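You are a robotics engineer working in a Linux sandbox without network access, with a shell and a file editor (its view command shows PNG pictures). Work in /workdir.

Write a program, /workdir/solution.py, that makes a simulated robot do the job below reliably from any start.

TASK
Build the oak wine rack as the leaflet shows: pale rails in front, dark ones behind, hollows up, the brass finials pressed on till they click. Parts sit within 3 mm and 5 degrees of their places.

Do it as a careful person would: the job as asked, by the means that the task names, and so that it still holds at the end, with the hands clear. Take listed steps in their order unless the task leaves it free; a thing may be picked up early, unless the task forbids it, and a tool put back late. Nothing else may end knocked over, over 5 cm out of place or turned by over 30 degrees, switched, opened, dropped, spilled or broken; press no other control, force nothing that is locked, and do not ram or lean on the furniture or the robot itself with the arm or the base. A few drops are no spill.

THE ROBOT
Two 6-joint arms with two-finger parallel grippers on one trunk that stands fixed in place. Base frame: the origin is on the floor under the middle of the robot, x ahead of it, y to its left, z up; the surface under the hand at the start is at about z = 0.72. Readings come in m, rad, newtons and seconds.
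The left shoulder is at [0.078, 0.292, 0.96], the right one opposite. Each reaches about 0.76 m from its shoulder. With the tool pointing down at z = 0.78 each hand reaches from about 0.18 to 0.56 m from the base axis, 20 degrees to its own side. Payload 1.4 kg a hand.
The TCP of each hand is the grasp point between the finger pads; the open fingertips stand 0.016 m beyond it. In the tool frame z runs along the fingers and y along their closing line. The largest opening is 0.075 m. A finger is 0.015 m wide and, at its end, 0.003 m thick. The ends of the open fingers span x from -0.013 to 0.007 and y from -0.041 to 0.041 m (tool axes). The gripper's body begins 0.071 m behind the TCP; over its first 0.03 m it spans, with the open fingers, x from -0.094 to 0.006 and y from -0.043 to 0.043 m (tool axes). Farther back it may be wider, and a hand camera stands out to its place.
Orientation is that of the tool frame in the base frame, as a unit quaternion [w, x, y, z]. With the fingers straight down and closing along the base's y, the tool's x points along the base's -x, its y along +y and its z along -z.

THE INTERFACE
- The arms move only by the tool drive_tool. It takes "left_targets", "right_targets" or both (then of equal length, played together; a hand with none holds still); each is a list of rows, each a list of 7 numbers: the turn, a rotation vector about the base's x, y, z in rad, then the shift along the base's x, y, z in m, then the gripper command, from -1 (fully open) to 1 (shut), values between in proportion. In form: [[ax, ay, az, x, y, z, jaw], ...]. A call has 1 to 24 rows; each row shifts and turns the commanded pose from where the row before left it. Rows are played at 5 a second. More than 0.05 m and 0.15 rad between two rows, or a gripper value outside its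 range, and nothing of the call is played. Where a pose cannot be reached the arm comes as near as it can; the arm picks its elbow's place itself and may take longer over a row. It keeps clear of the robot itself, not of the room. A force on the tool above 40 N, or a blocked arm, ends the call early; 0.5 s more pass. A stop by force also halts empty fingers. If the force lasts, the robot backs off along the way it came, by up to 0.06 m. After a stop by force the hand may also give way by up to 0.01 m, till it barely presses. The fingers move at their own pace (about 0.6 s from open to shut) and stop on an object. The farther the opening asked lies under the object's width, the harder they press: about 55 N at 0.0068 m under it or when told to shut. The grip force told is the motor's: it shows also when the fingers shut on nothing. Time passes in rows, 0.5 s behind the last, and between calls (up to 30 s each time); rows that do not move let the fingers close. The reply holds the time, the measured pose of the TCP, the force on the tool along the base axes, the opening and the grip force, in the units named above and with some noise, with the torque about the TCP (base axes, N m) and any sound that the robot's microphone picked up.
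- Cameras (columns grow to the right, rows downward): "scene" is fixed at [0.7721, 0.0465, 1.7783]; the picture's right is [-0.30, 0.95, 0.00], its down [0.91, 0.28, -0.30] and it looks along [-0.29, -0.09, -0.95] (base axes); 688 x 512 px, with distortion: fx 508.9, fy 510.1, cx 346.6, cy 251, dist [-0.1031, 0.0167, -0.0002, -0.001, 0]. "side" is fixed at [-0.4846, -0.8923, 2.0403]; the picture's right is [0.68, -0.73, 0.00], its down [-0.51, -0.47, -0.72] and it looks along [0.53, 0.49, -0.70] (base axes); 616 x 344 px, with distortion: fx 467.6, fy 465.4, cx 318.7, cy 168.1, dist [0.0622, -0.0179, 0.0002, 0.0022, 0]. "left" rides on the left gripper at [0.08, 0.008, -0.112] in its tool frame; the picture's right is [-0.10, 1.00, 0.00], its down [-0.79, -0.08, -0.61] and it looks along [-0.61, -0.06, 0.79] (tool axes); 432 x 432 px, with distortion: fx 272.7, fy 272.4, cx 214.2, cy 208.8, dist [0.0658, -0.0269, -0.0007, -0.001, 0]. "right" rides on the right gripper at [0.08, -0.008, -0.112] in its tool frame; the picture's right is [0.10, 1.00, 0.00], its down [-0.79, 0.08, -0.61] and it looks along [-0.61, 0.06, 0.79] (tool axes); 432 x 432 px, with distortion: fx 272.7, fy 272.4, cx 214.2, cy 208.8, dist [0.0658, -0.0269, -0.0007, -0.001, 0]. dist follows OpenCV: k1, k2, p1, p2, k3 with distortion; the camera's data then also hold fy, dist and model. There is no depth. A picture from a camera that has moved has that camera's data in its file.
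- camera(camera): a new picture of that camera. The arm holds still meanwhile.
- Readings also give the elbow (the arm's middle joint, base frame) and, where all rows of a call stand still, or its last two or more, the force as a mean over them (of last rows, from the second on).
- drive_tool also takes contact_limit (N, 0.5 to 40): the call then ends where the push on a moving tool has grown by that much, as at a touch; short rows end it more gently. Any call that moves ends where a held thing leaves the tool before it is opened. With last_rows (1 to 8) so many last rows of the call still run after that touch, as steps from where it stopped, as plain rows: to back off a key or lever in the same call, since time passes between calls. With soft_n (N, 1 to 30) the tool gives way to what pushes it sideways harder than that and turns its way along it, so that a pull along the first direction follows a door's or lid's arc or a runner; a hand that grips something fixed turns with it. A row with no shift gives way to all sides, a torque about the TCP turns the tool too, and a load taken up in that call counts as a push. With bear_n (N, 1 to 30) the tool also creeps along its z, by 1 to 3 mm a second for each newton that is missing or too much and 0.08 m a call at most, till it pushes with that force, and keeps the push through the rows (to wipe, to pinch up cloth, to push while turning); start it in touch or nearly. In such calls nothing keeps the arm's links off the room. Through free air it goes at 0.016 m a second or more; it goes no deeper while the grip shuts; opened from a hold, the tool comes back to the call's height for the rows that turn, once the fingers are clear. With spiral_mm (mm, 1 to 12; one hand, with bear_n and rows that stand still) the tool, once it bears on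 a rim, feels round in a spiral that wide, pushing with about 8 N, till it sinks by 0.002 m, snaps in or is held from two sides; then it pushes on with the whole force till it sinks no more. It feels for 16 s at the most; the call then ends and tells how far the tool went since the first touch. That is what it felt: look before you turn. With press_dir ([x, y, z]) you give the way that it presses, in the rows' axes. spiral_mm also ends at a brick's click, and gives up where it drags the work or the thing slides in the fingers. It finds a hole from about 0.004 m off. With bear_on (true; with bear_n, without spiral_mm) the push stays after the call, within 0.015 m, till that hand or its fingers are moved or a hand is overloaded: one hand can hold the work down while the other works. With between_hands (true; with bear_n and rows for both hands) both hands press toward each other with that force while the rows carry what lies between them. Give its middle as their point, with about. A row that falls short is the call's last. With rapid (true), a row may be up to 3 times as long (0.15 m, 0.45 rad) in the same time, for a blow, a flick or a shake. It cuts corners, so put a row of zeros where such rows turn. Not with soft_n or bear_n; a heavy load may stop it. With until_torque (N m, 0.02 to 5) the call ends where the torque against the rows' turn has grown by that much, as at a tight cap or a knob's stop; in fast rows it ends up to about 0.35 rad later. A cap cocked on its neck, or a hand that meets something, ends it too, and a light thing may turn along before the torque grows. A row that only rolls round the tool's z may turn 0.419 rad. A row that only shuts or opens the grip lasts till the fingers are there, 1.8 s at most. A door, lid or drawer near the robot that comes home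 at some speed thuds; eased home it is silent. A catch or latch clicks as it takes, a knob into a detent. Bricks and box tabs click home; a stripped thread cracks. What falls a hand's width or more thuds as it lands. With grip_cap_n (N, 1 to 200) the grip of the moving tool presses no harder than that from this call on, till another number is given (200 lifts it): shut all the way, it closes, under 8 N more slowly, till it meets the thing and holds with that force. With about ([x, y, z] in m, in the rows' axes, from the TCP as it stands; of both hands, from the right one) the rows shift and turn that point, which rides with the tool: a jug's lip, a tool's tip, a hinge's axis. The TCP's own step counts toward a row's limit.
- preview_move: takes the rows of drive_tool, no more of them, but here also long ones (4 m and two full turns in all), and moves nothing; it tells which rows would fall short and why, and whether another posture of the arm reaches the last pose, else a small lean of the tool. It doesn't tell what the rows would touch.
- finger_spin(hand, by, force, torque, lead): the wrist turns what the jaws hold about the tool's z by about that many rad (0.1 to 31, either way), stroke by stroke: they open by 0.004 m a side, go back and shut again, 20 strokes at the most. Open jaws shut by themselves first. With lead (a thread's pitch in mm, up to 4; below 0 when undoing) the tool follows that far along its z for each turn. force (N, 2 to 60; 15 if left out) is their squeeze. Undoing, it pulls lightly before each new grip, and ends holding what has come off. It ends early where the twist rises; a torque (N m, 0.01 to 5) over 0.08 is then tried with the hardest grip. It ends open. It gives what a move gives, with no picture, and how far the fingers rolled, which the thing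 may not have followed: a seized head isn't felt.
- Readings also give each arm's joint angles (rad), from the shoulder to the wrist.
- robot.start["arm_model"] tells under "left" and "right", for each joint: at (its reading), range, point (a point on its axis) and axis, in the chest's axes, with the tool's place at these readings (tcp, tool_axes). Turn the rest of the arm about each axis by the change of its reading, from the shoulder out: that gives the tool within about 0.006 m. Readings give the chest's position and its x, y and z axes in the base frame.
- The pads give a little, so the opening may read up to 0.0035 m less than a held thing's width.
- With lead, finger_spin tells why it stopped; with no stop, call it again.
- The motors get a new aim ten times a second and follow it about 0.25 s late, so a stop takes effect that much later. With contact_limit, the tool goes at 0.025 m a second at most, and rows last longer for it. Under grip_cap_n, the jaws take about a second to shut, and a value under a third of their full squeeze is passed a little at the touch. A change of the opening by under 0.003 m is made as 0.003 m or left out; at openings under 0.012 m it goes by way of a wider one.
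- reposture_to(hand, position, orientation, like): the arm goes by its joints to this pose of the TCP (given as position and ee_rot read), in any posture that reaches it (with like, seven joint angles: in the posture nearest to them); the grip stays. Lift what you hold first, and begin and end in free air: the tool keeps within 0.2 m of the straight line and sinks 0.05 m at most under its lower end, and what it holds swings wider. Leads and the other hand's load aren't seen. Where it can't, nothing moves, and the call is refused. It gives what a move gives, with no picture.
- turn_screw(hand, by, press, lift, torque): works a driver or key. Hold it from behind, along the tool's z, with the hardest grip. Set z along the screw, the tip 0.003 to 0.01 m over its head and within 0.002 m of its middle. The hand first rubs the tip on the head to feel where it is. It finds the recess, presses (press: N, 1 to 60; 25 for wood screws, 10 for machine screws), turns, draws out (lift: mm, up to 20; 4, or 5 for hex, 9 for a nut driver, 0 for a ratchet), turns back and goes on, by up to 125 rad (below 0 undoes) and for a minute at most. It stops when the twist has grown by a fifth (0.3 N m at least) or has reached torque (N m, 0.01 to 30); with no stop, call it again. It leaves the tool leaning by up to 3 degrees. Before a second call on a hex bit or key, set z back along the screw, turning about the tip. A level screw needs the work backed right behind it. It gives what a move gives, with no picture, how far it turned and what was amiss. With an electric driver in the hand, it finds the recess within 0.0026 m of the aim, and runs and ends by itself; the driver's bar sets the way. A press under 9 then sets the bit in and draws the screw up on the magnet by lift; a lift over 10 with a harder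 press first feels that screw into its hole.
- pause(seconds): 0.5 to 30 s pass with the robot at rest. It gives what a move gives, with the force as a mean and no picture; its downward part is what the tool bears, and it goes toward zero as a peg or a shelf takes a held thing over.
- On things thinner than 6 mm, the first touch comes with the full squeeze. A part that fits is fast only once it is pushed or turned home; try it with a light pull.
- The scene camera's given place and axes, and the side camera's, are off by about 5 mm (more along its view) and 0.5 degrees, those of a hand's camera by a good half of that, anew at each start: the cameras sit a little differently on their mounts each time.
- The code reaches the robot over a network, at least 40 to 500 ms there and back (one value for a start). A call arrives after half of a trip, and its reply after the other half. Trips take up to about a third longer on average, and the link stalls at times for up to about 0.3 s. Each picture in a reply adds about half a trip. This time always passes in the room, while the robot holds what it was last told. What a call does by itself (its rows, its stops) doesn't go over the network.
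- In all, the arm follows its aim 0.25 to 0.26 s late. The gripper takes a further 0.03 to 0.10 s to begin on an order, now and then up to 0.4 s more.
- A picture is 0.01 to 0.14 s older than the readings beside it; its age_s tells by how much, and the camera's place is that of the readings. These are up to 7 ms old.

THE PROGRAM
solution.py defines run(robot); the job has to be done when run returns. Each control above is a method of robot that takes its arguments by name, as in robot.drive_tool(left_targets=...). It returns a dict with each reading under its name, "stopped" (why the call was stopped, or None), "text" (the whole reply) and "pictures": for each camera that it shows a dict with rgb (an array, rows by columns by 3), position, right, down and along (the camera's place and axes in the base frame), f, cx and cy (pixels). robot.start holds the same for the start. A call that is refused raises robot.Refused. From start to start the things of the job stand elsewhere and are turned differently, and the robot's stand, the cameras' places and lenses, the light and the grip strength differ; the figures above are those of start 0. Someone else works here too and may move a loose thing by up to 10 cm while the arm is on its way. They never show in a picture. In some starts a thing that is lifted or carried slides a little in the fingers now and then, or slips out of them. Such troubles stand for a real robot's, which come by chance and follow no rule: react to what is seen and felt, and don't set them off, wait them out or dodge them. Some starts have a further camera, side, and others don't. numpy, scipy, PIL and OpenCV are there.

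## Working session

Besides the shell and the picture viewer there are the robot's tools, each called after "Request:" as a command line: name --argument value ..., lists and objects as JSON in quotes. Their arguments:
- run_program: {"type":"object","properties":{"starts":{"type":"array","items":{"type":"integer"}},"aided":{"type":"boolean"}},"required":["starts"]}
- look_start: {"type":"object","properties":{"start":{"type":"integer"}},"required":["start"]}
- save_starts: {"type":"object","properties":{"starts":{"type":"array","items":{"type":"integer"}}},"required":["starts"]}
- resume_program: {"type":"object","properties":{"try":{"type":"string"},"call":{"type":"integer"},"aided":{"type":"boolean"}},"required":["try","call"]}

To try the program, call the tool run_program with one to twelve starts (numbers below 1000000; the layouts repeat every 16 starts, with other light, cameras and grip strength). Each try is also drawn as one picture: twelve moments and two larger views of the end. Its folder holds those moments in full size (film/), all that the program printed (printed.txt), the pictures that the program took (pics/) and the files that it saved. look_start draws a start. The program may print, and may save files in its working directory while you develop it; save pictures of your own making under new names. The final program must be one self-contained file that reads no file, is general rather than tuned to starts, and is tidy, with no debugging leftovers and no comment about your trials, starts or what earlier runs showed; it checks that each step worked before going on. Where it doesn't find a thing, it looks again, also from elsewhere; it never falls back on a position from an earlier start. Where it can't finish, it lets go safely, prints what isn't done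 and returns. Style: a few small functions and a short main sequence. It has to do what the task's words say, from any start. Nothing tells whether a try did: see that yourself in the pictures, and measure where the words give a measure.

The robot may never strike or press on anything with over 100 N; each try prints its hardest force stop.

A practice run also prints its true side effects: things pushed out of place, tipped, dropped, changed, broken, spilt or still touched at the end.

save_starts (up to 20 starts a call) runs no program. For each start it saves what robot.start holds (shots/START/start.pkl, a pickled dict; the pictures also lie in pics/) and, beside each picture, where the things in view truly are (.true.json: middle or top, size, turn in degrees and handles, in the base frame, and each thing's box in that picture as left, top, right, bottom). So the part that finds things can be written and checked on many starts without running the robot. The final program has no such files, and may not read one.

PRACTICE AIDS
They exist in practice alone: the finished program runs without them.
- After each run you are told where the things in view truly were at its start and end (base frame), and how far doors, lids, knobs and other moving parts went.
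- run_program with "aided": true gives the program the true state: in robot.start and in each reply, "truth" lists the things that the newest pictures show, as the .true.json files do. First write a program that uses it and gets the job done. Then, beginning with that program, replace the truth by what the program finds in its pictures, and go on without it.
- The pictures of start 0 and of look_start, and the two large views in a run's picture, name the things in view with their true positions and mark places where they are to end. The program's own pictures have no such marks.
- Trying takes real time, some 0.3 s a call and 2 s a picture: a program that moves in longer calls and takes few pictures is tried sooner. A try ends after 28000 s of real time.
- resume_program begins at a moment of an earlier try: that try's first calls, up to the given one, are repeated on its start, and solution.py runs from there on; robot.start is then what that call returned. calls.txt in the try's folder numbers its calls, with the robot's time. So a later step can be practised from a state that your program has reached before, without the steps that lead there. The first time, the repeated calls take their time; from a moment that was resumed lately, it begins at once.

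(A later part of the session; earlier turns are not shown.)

View /workdir/v/scenes0.png

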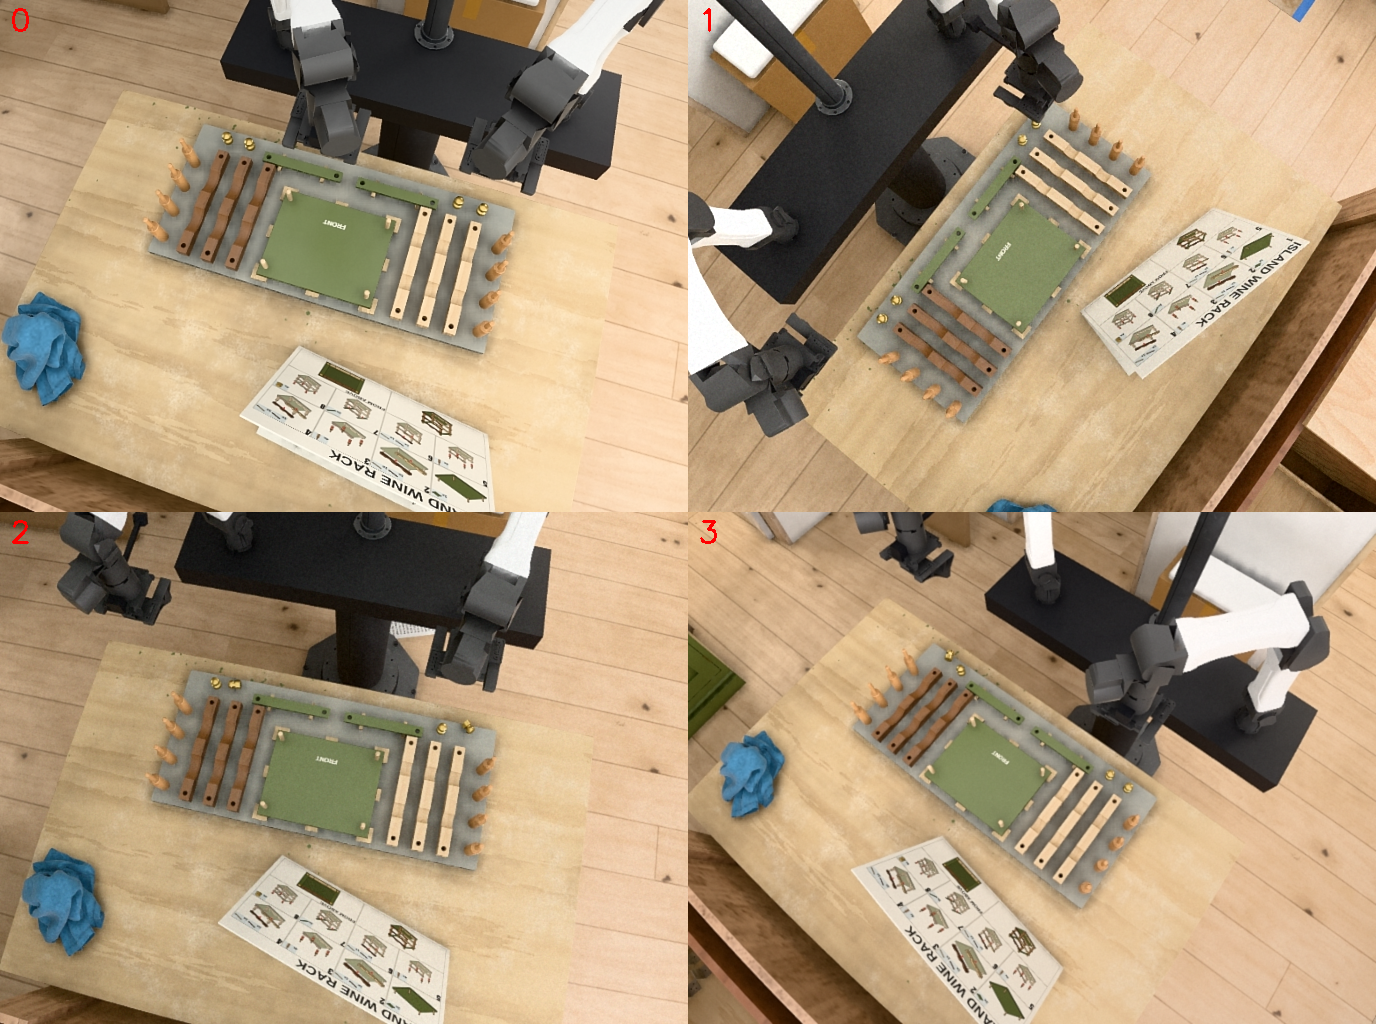

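View /workdir/v/scenes1.png

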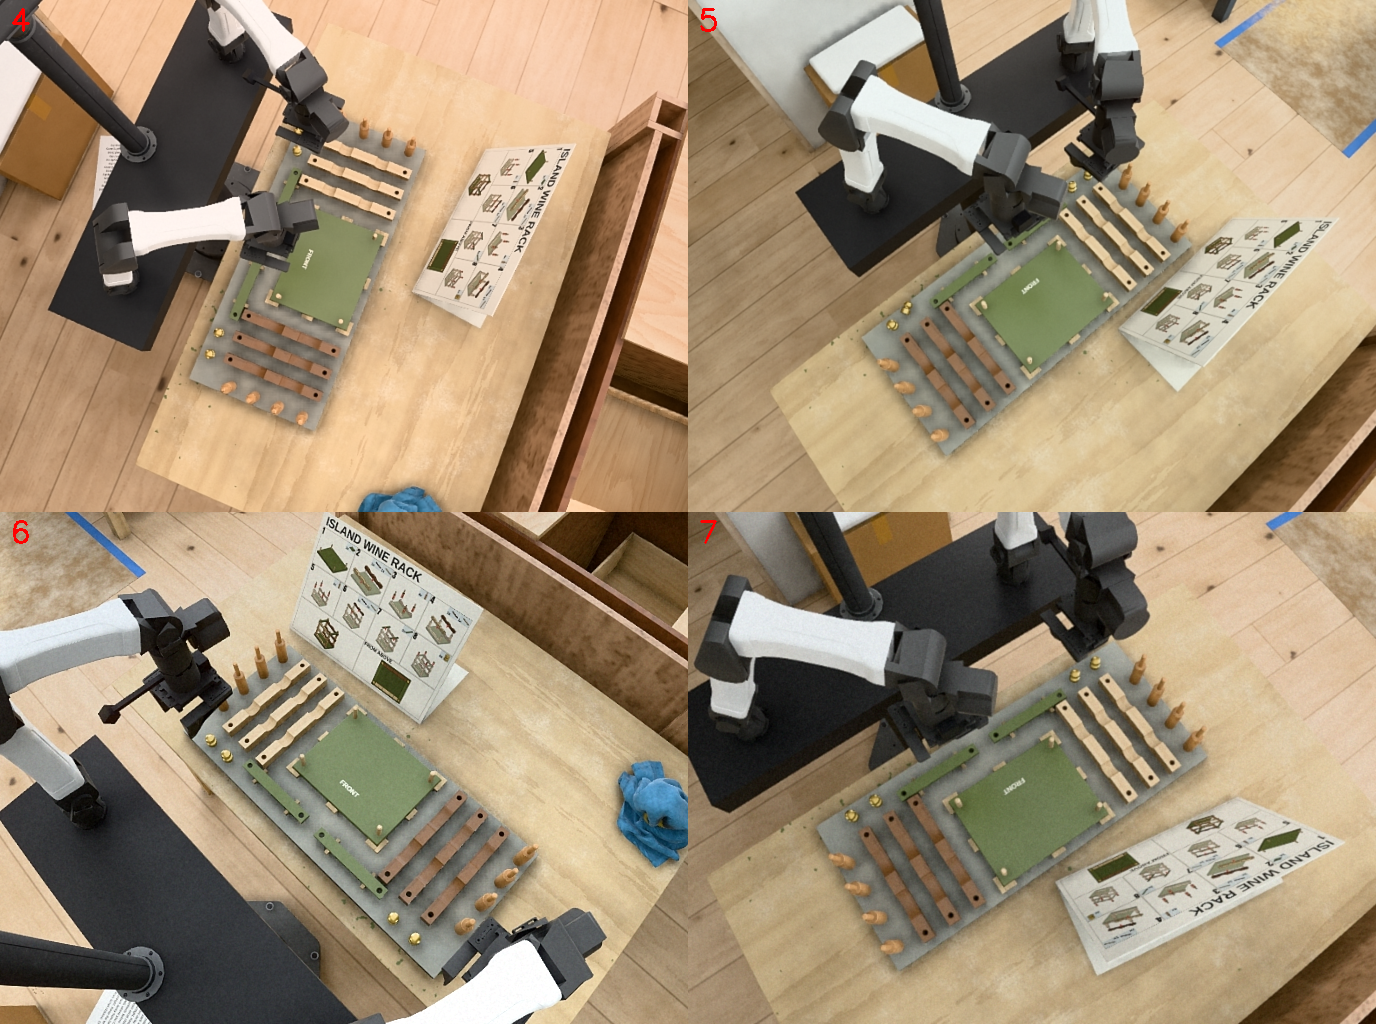

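View /workdir/v/scenes2.png

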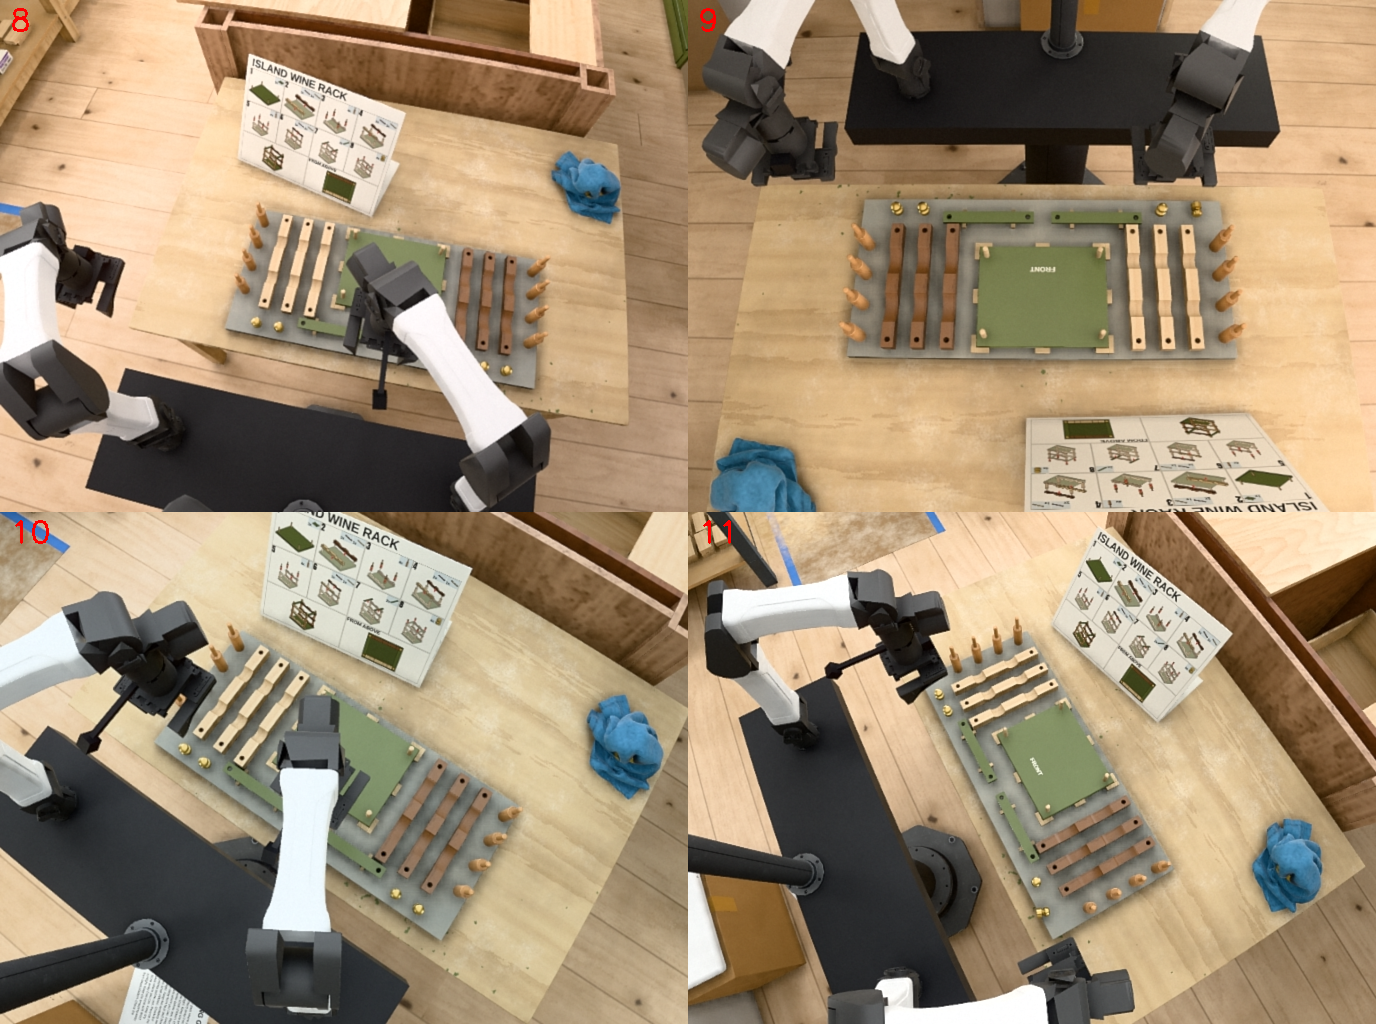

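View /workdir/v/scenes3.png

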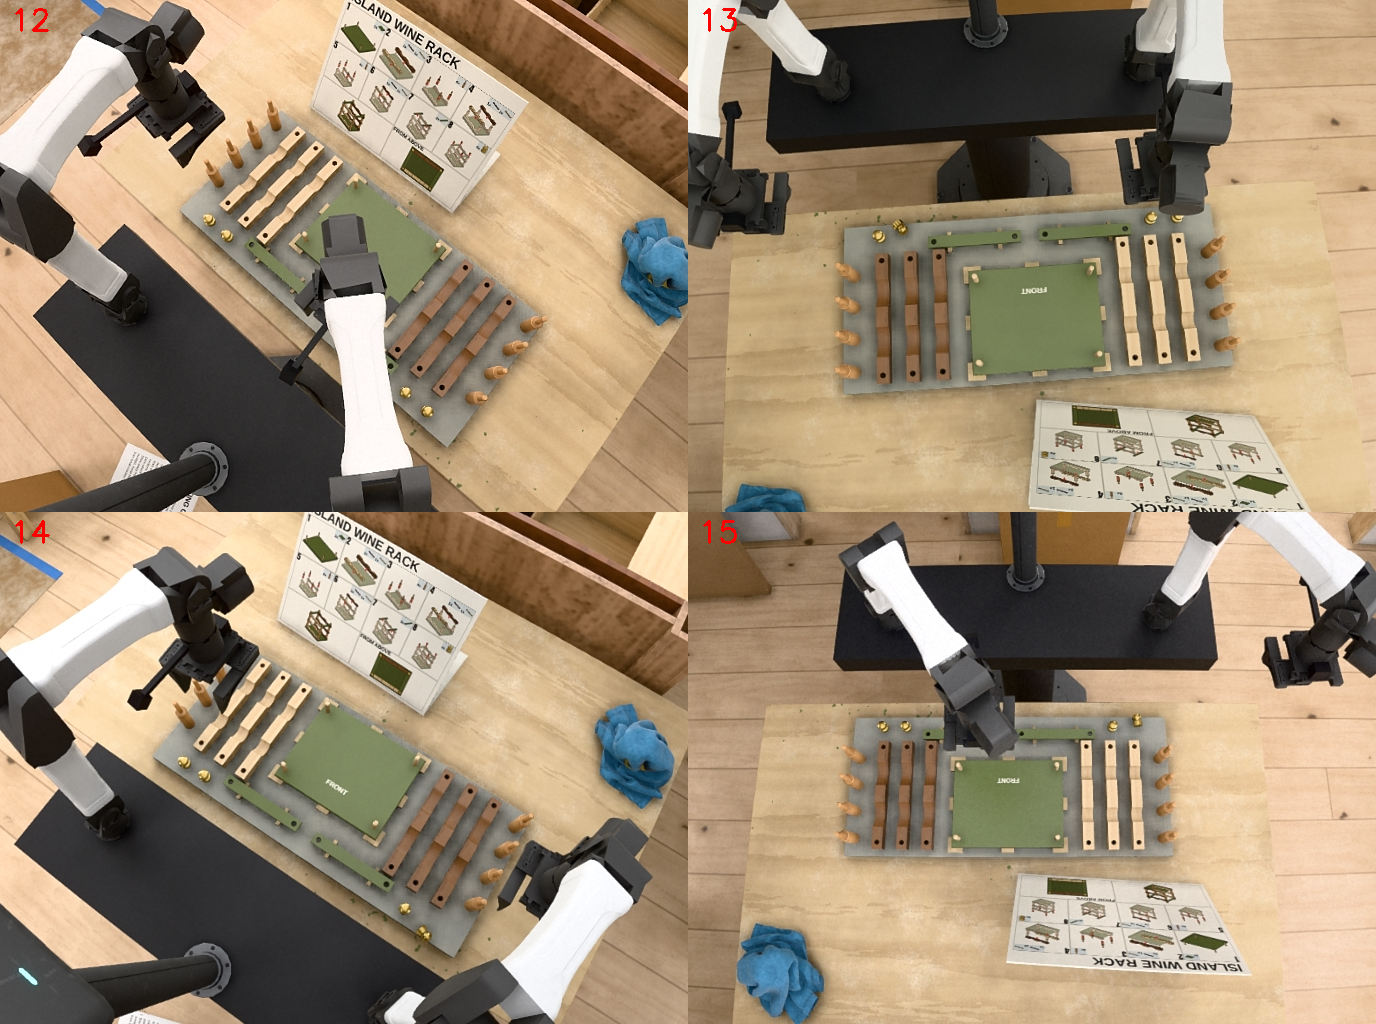

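```bash
cd /workdir; cat > lib0.py <<'E'
import numpy as np,cv2,json,pickle
def proj(c,P):
    P=np.atleast_2d(np.asarray(P,float))-np.asarray(c['position'])
    x=P@np.asarray(c['right']);y=P@np.asarray(c['down']);z=P@np.asarray(c['along'])
    x=x/z;y=y/z;k1,k2,p1,p2,k3=c['dist'];r2=x*x+y*y;k=1+k1*r2+k2*r2*r2+k3*r2**3
    xd=x*k+2*p1*x*y+p2*(r2+2*x*x);yd=y*k+p1*(r2+2*y*y)+2*p2*x*y
    return np.stack([c['f']*xd+c['cx'],c['fy']*yd+c['cy']],1)
def ortho(c,x0,x1,y0,y1,z,res,img=None):
    xs=np.arange(x1,x0,-res);ys=np.arange(y1,y0,-res)
    X,Y=np.meshgrid(xs,ys,indexing='ij')
    uv=proj(c,np.stack([X.ravel(),Y.ravel(),np.full(X.size,z)],1)).reshape(*X.shape,2).astype(np.float32)
    return cv2.remap(c['rgb'] if img is None else img,uv[...,0],uv[...,1],cv2.INTER_CUBIC)
def origin(s):
    t=json.load(open(f'shots/{s}/pics/000_scene.true.json'))['things']
    p=[x['centre'] for x in t if x['name']=='pale neck rail']
    return np.array([p[0][0],min(q[1] for q in p)-0.18])
E
python3 -c "
from lib0 import *
rows=[]
for s in range(16):
    st=pickle.load(open(f'shots/{s}/start.pkl','rb'));c=st['pictures']['scene'];o=origin(s)
    a=ortho(c,o[0]-0.2,o[0]-0.11,o[1]+0.19,o[1]+0.34,0.745,0.00045)
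    b=ortho(c,o[0]-0.2,o[0]-0.11,o[1]-0.34,o[1]-0.19,0.745,0.00045)
    im=np.hstack([a[:200,:333],b[:200,:333]])[...,::-1].copy();cv2.putText(im,str(s),(10,30),0,1,(0,0,255),2);rows.append(im)
cv2.imwrite('v/fin.png',np.hstack([np.vstack(rows[:8]),np.vstack(rows[8:])]))
im=cv2.imread('shots/14/pics/000_scene.png')[0:220,260:500];cv2.imwrite('v/leaf.png',cv2.resize(im,None,fx=4,fy=4,interpolation=cv2.INTER_CUBIC))
"
```

```text
(no output)
```

View /workdir/v/fin.png

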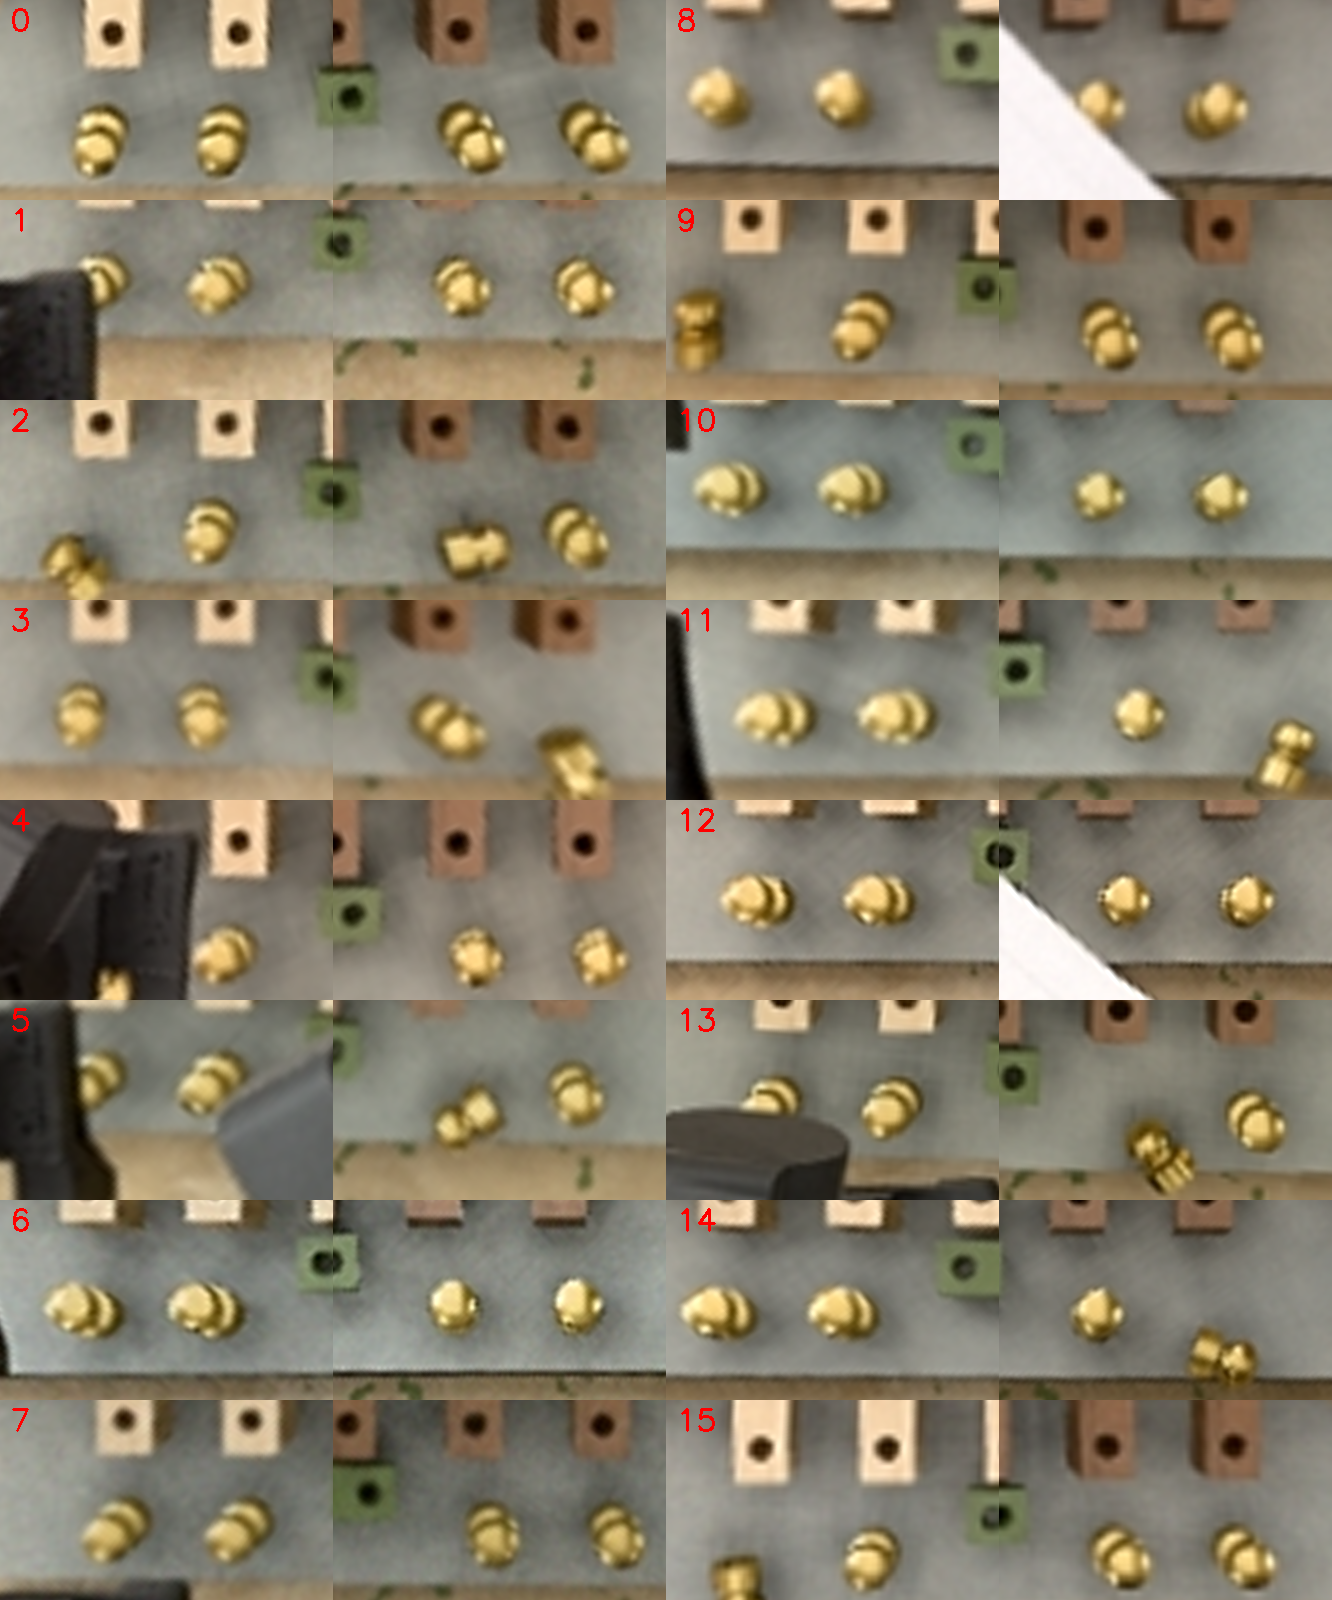

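```bash
cd /workdir; cat > solution.py <<'E'
import numpy as np, os, pickle, time
from scipy.spatial.transform import Rotation as Rot
DOWN=np.diag([-1.,1,-1])
def rot(q): return Rot.from_quat([q[1],q[2],q[3],q[0]]).as_matrix()
def Rz(a): return Rot.from_rotvec([0,0,a]).as_matrix()
def Ry(a): return Rot.from_rotvec([0,a,0]).as_matrix()
class Arm:
    def __init__(s,robot,side):
        s.r=robot;s.side=side;s.p=np.array(robot.start[side+'_position']);s.R=rot(robot.start[side+'_ee_rot']);s.jaw=-1
    def go(s,p,R,jaw=None,**kw):
        if jaw is not None:s.jaw=jaw
        d=np.array(p)-s.p;w=Rot.from_matrix(R@s.R.T).as_rotvec()
        n=int(max(1,np.ceil(np.linalg.norm(d)/0.035),np.ceil(np.linalg.norm(w)/0.14)))
        rows=[[*map(float,w/n),*map(float,d/n),s.jaw]]*n
        o=s.r.drive_tool(**{s.side+'_targets':rows},**kw)
        s.p=np.array(p);s.R=R
        print('cmd',np.round(p,4),'got',o[s.side+'_position'],'rot err',np.round(np.degrees(Rot.from_matrix(rot(o[s.side+'_ee_rot'])@R.T).as_rotvec()),2),list(o['pictures']),o['stopped'])
        return o
def run(robot):
    print(os.getcwd(),os.listdir('.'),os.path.exists('/workdir/lib0.py'),dir(robot))
    L=Arm(robot,'left');Rr=Arm(robot,'right')
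    Rr.go([0.3,-0.3,1.0],DOWN)
    o=L.go([0.45,0.17,0.98],Ry(-0.9)@DOWN);print(o['text']);print(o.keys())
    o=robot.camera(camera='left');print(o['text']);print(o.keys())
    for p in [[0.62,0.25,1.0],[0.62,0.08,1.0],[0.60,0.25,0.92],[0.60,0.08,0.92]]:
        L.go(p,Ry(-0.9)@DOWN); robot.camera(camera='left')
    L.go([0.45,0.17,0.98],DOWN)
    for p in [[0.45,0.14,0.85],[0.35,0.14,0.82],[0.30,0.17,0.80],[0.40,0.0,0.82]]:
        L.go(p,DOWN); robot.camera(camera='left')
    L.go([0.42,0.12,0.95],DOWN)
    L.go([0.42,0.16,0.88],Rz(1.57)@Ry(-0.5)@DOWN); robot.camera(camera='left')
    robot.camera(camera='scene')
E
```

```text
(no output)
```

Request:
run_program --starts '[0]' --aided true

```text
start 0: the program ran to its end; ended at 24 s after 24 calls; force stops 0; side effects: none; picture: runs/003_start0/film.png
truly, at the start (base frame, m): pale neck rail middle [0.45, 0.09, 0.75], turned 0.0 degrees; dark bottle rail middle [0.45, -0.27, 0.75], turned 0.0 degrees; turned post middle [0.55, 0.262, 0.793], turned -90.0 degrees; turned post middle [0.488, 0.262, 0.793], turned -90.0 degrees; turned post middle [0.426, 0.262, 0.793], turned -90.0 degrees; turned post middle [0.364, 0.262, 0.793], turned -90.0 degrees; pale neck rail middle [0.45, 0.146, 0.75], turned 0.0 degrees; dark bottle rail middle [0.45, -0.326, 0.75], turned 0.0 degrees; turned post middle [0.55, -0.442, 0.793], turned -90.0 degrees; turned post middle [0.488, -0.442, 0.793], turned -90.0 degrees; turned post middle [0.426, -0.442, 0.793], turned -90.0 degrees; turned post middle [0.364, -0.442, 0.793], turned -90.0 degrees; pale neck rail middle [0.45, 0.202, 0.75], turned 0.0 degrees; dark bottle rail middle [0.45, -0.382, 0.75], turned 0.0 degrees; side tie middle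 [0.307, 0.02, 0.751], turned 0.0 degrees; side tie middle [0.307, -0.2, 0.751], turned 0.0 degrees
truly, at the end (base frame, m): pale neck rail middle [0.45, 0.09, 0.75], turned 0.0 degrees; dark bottle rail middle [0.45, -0.27, 0.75], turned 0.0 degrees; turned post middle [0.55, 0.262, 0.793], turned -90.0 degrees; turned post middle [0.488, 0.262, 0.793], turned -90.0 degrees; turned post middle [0.426, 0.262, 0.793], turned -90.0 degrees; turned post middle [0.364, 0.262, 0.793], turned -90.0 degrees; pale neck rail middle [0.45, 0.146, 0.75], turned 0.0 degrees; dark bottle rail middle [0.45, -0.326, 0.75], turned 0.0 degrees; turned post middle [0.55, -0.442, 0.793], turned -90.0 degrees; turned post middle [0.488, -0.442, 0.793], turned -90.0 degrees; turned post middle [0.426, -0.442, 0.793], turned -90.0 degrees; turned post middle [0.364, -0.442, 0.793], turned -90.0 degrees; pale neck rail middle [0.45, 0.202, 0.75], turned 0.0 degrees; dark bottle rail middle [0.45, -0.382, 0.75], turned 0.0 degrees; side tie middle [0.307, 0.02, 0.751], turned 0.0 degrees; side tie middle [0.307, -0.2, 0.751], turned 0.0 degrees
'__str__', '__subclasshook__', '__weakref__', '_answer', '_n', 'start']
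cmd [ 0.3 -0.3  1. ] got [0.3034, -0.2991, 0.997] rot err [-0.23  0.34 -0.11] [] None
cmd [0.45 0.17 0.98] got [0.4485, 0.168, 0.9773] rot err [-0.52  0.74 -0.51] [] None
clock: 4.0
left_position: [0.4485, 0.168, 0.9773]
left_ee_rot: [0.429, 0.002, 0.903, -0.006]
left_contact_force: [3.0, -0.8, -0.1]
left_ft_torque: [-0.02, 0.05, -0.03]
left_gripper_width: 0.0749
left_grasp_force: 0.1
left_joint angles: [0.424, -0.021, 0.0, 2.065, 0.255, 1.883, 0.279]
left_elbow: [0.0731, 0.294, 1.224]
right_position: [0.3035, -0.2991, 0.9969]
right_ee_rot: [-0.003, 0.002, 1.0, -0.001]
right_contact_force: [1.6, 0.4, 0.2]
right_ft_torque: [-0.03, 0.0, -0.03]
right_gripper_width: 0.0749
right_grasp_force: 0.0
right_joint angles: [0.003, 0.065, 0.0, 1.693, 1.389, 1.573, 0.007]
right_elbow: [0.0969, -0.3, 1.2231]
left joints allow a turn about the tool's z of: [2.443, -1.745]
chest position: [0.0002, -0.0, 0.9601]
chest axes: [[1.0, 0.0, 0.0], [0.0, 1.0, 0.0], [0.0, 0.0, 1.0]]
dict_keys(['stopped', 'text', 'clock', 'left_position', 'left_ee_rot', 'left_contact_force', 'left_ft_torque', 'left_gripper_width', 'left_grasp_force', 'left_joint angles', 'left_elbow', 'right_position', 'right_ee_rot', 'right_contact_force', 'right_ft_torque', 'right_gripper_width', 'right_grasp_force', 'right_joint angles', 'right_elbow', "left joints allow a turn about the tool's z of", 'chest position', 'chest axes', 'truth', 'pictures'])
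taken
dict_keys(['stopped', 'text', 'taken', 'truth', 'pictures'])
cmd [0.62 0.25 1.  ] got [0.6199, 0.2499, 1.0035] rot err [-0.25 -0.74  0.26] [] None
cmd [0.62 0.08 1.  ] got [0.6227, 0.0805, 1.0029] rot err [-0.73 -0.64 -0.61] [] None
cmd [0.6  0.25 0.92] got [0.6011, 0.2509, 0.9113] rot err [0.01 1.41 0.51] [] None
cmd [0.6  0.08 0.92] got [0.597, 0.0802, 0.9271] rot err [-0.78 -0.54 -0.5 ] [] None
cmd [0.45 0.17 0.98] got [0.4634, 0.161, 0.9788] rot err [ 0.23 -5.96  0.23] [] None
cmd [0.45 0.14 0.85] got [0.466, 0.1361, 0.8558] rot err [-0.11 -6.07 -0.11] [] None
cmd [0.35 0.14 0.82] got [0.3626, 0.1345, 0.8097] rot err [ 0.23 -4.24 -0.11] [] None
cmd [0.3  0.17 0.8 ] got [0.3123, 0.1615, 0.7901] rot err [ 0.23 -4.24  0.  ] [] None
cmd [0.4  0.   0.82] got [0.4159, -0.008, 0.8218] rot err [-1.15 -5.5   0.  ] [] None
cmd [0.42 0.12 0.95] got [0.4322, 0.1137, 0.9344] rot err [ 0.8  -4.24  0.11] [] None
cmd [0.42 0.16 0.88] got [0.4364, 0.1495, 0.8813] rot err [ 3.06  0.47 -4.44] [] None
```

```bash
cd /workdir; head -c 1500 runs/003_start0/printed.txt; ls -R runs/003_start0; cat runs/003_start0/calls.txt | cut -c1-200 | head -30
```

```text
/workdir/runs/003_start0 ['.link', 'solution.py', 'printed.txt', 'pics'] True ['Refused', '__class__', '__delattr__', '__dict__', '__dir__', '__doc__', '__eq__', '__firstlineno__', '__format__', '__ge__', '__getattr__', '__getattribute__', '__getstate__', '__gt__', '__hash__', '__init__', '__init_subclass__', '__le__', '__lt__', '__module__', '__ne__', '__new__', '__reduce__', '__reduce_ex__', '__repr__', '__setattr__', '__sizeof__', '__static_attributes__', '__str__', '__subclasshook__', '__weakref__', '_answer', '_n', 'start']
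cmd [ 0.3 -0.3  1. ] got [0.3034, -0.2991, 0.997] rot err [-0.23  0.34 -0.11] [] None
cmd [0.45 0.17 0.98] got [0.4485, 0.168, 0.9773] rot err [-0.52  0.74 -0.51] [] None
clock: 4.0
left_position: [0.4485, 0.168, 0.9773]
left_ee_rot: [0.429, 0.002, 0.903, -0.006]
left_contact_force: [3.0, -0.8, -0.1]
left_ft_torque: [-0.02, 0.05, -0.03]
left_gripper_width: 0.0749
left_grasp_force: 0.1
left_joint angles: [0.424, -0.021, 0.0, 2.065, 0.255, 1.883, 0.279]
left_elbow: [0.0731, 0.294, 1.224]
right_position: [0.3035, -0.2991, 0.9969]
right_ee_rot: [-0.003, 0.002, 1.0, -0.001]
right_contact_force: [1.6, 0.4, 0.2]
right_ft_torque: [-0.03, 0.0, -0.03]
right_gripper_width: 0.0749
right_grasp_force: 0.0
right_joint angles: [0.003, 0.065, 0.0, 1.693, 1.389, 1.573, 0.007]
right_elbow: [0.0969, -0.3, 1.2231]
left joints allow a turn about the tool's z of: [2.443, -1.745]
chest position: [0.0002, -0.0, 0.9601]
chest axes: [[1.0, 0.0, 0.0], [0.0, 1.0, 0.0], [0.0, 0.0,runs/003_start0:
calls.txt
film
film.png
pics
printed.txt
solution.py

runs/003_start0/film:
00_0s.png
01_6s.png
02_6s.png
03_11s.png
04_11s.png
05_17s.png
06_17s.png
07_24s.png
08_24s.png
09_24s.png
10_24s.png
11_24s.png

runs/003_start0/pics:
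000_left.json
000_left.png
000_right.json
000_right.png
000_scene.json
000_scene.png
000_side.json
000_side.png
003_left.json
003_left.png
006_left.json
006_left.png
008_left.json
008_left.png
010_left.json
010_left.png
013_left.json
013_left.png
016_left.json
016_left.png
018_left.json
018_left.png
021_left.json
021_left.png
023_left.json
023_left.png
027_left.json
027_left.png
028_scene.json
028_scene.png
1 1.8 s drive_tool
2 4.0 s drive_tool
3 4.0 s camera
4 5.8 s drive_tool
5 5.9 s camera
6 7.5 s drive_tool
7 7.5 s camera
8 9.3 s drive_tool
9 9.4 s camera
10 11.0 s drive_tool
11 11.1 s camera
12 13.1 s drive_tool
13 14.7 s drive_tool
14 14.7 s camera
15 15.9 s drive_tool
16 16.0 s camera
17 17.1 s drive_tool
18 17.1 s camera
19 18.9 s drive_tool
20 19.0 s camera
21 20.8 s drive_tool
22 23.8 s drive_tool
23 23.8 s camera
24 23.9 s camera
```

View /workdir/runs/003_start0/film.png

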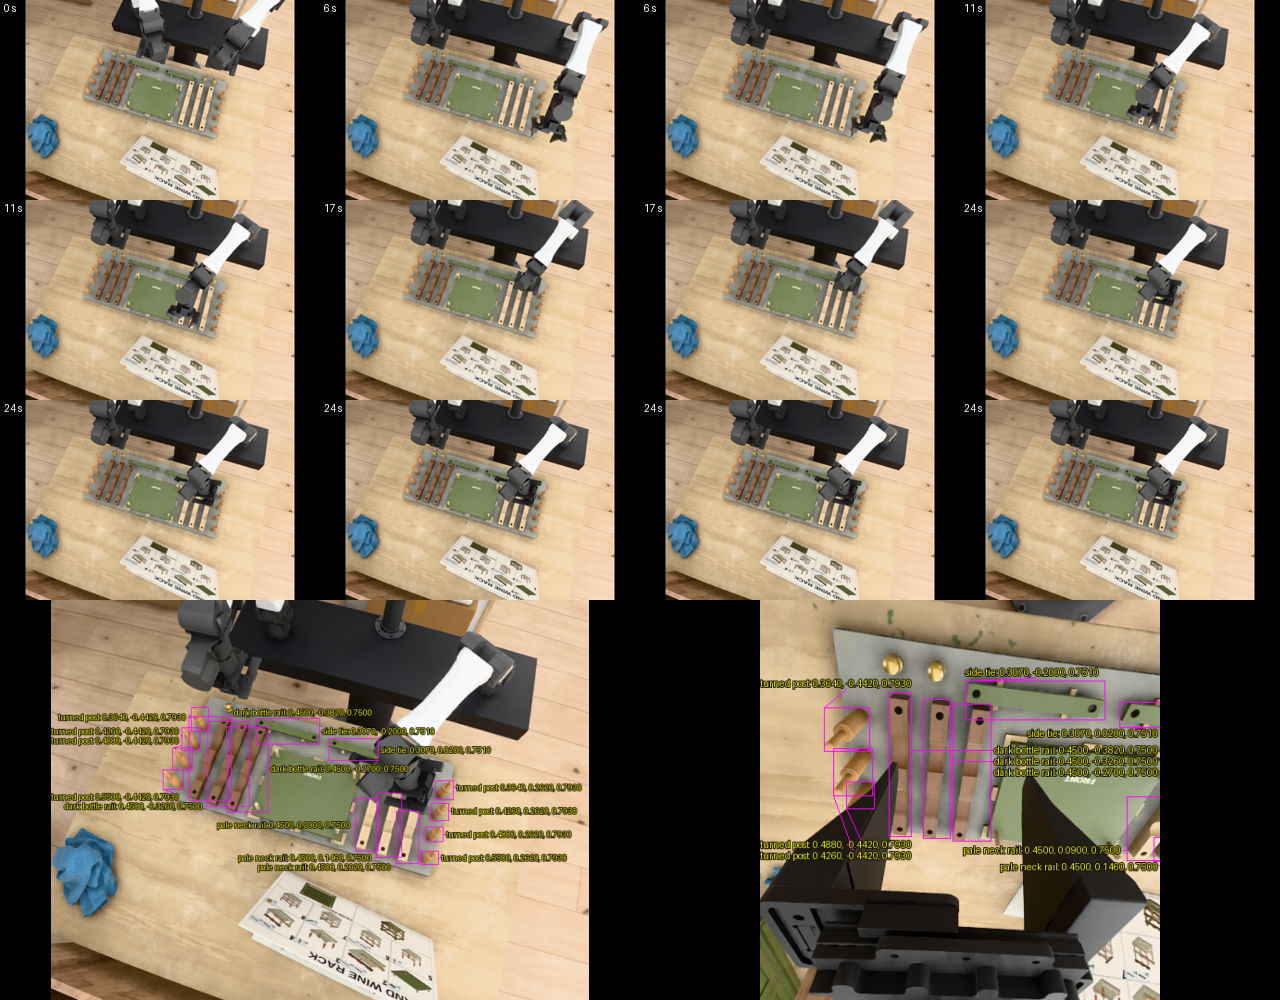

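```bash
cd /workdir; cat > mont.py <<'E'
import sys,cv2,numpy as np
# mont.py out cols scale files...
out,cols,sc=sys.argv[1],int(sys.argv[2]),float(sys.argv[3])
ims=[]
for f in sys.argv[4:]:
    im=cv2.imread(f); im=cv2.resize(im,None,fx=sc,fy=sc,interpolation=cv2.INTER_CUBIC if sc>1 else cv2.INTER_AREA)
    cv2.putText(im,f.split('/')[-1][:-4],(4,14),0,0.5,(0,0,255),1); ims.append(im)
h=max(i.shape[0] for i in ims);w=max(i.shape[1] for i in ims)
rows=(len(ims)+cols-1)//cols
o=np.zeros((rows*h,cols*w,3),np.uint8)
for k,i in enumerate(ims): o[k//cols*h:k//cols*h+i.shape[0],k%cols*w:k%cols*w+i.shape[1]]=i
cv2.imwrite(out,o)
E
cd runs/003_start0/pics; python3 /workdir/mont.py /workdir/v/a.png 2 1.7 006_left.png 008_left.png 010_left.png 013_left.png;  python3 /workdir/mont.py /workdir/v/b.png 2 1.7 016_left.png 018_left.png 021_left.png 027_left.png
```

```text
(no output)
```

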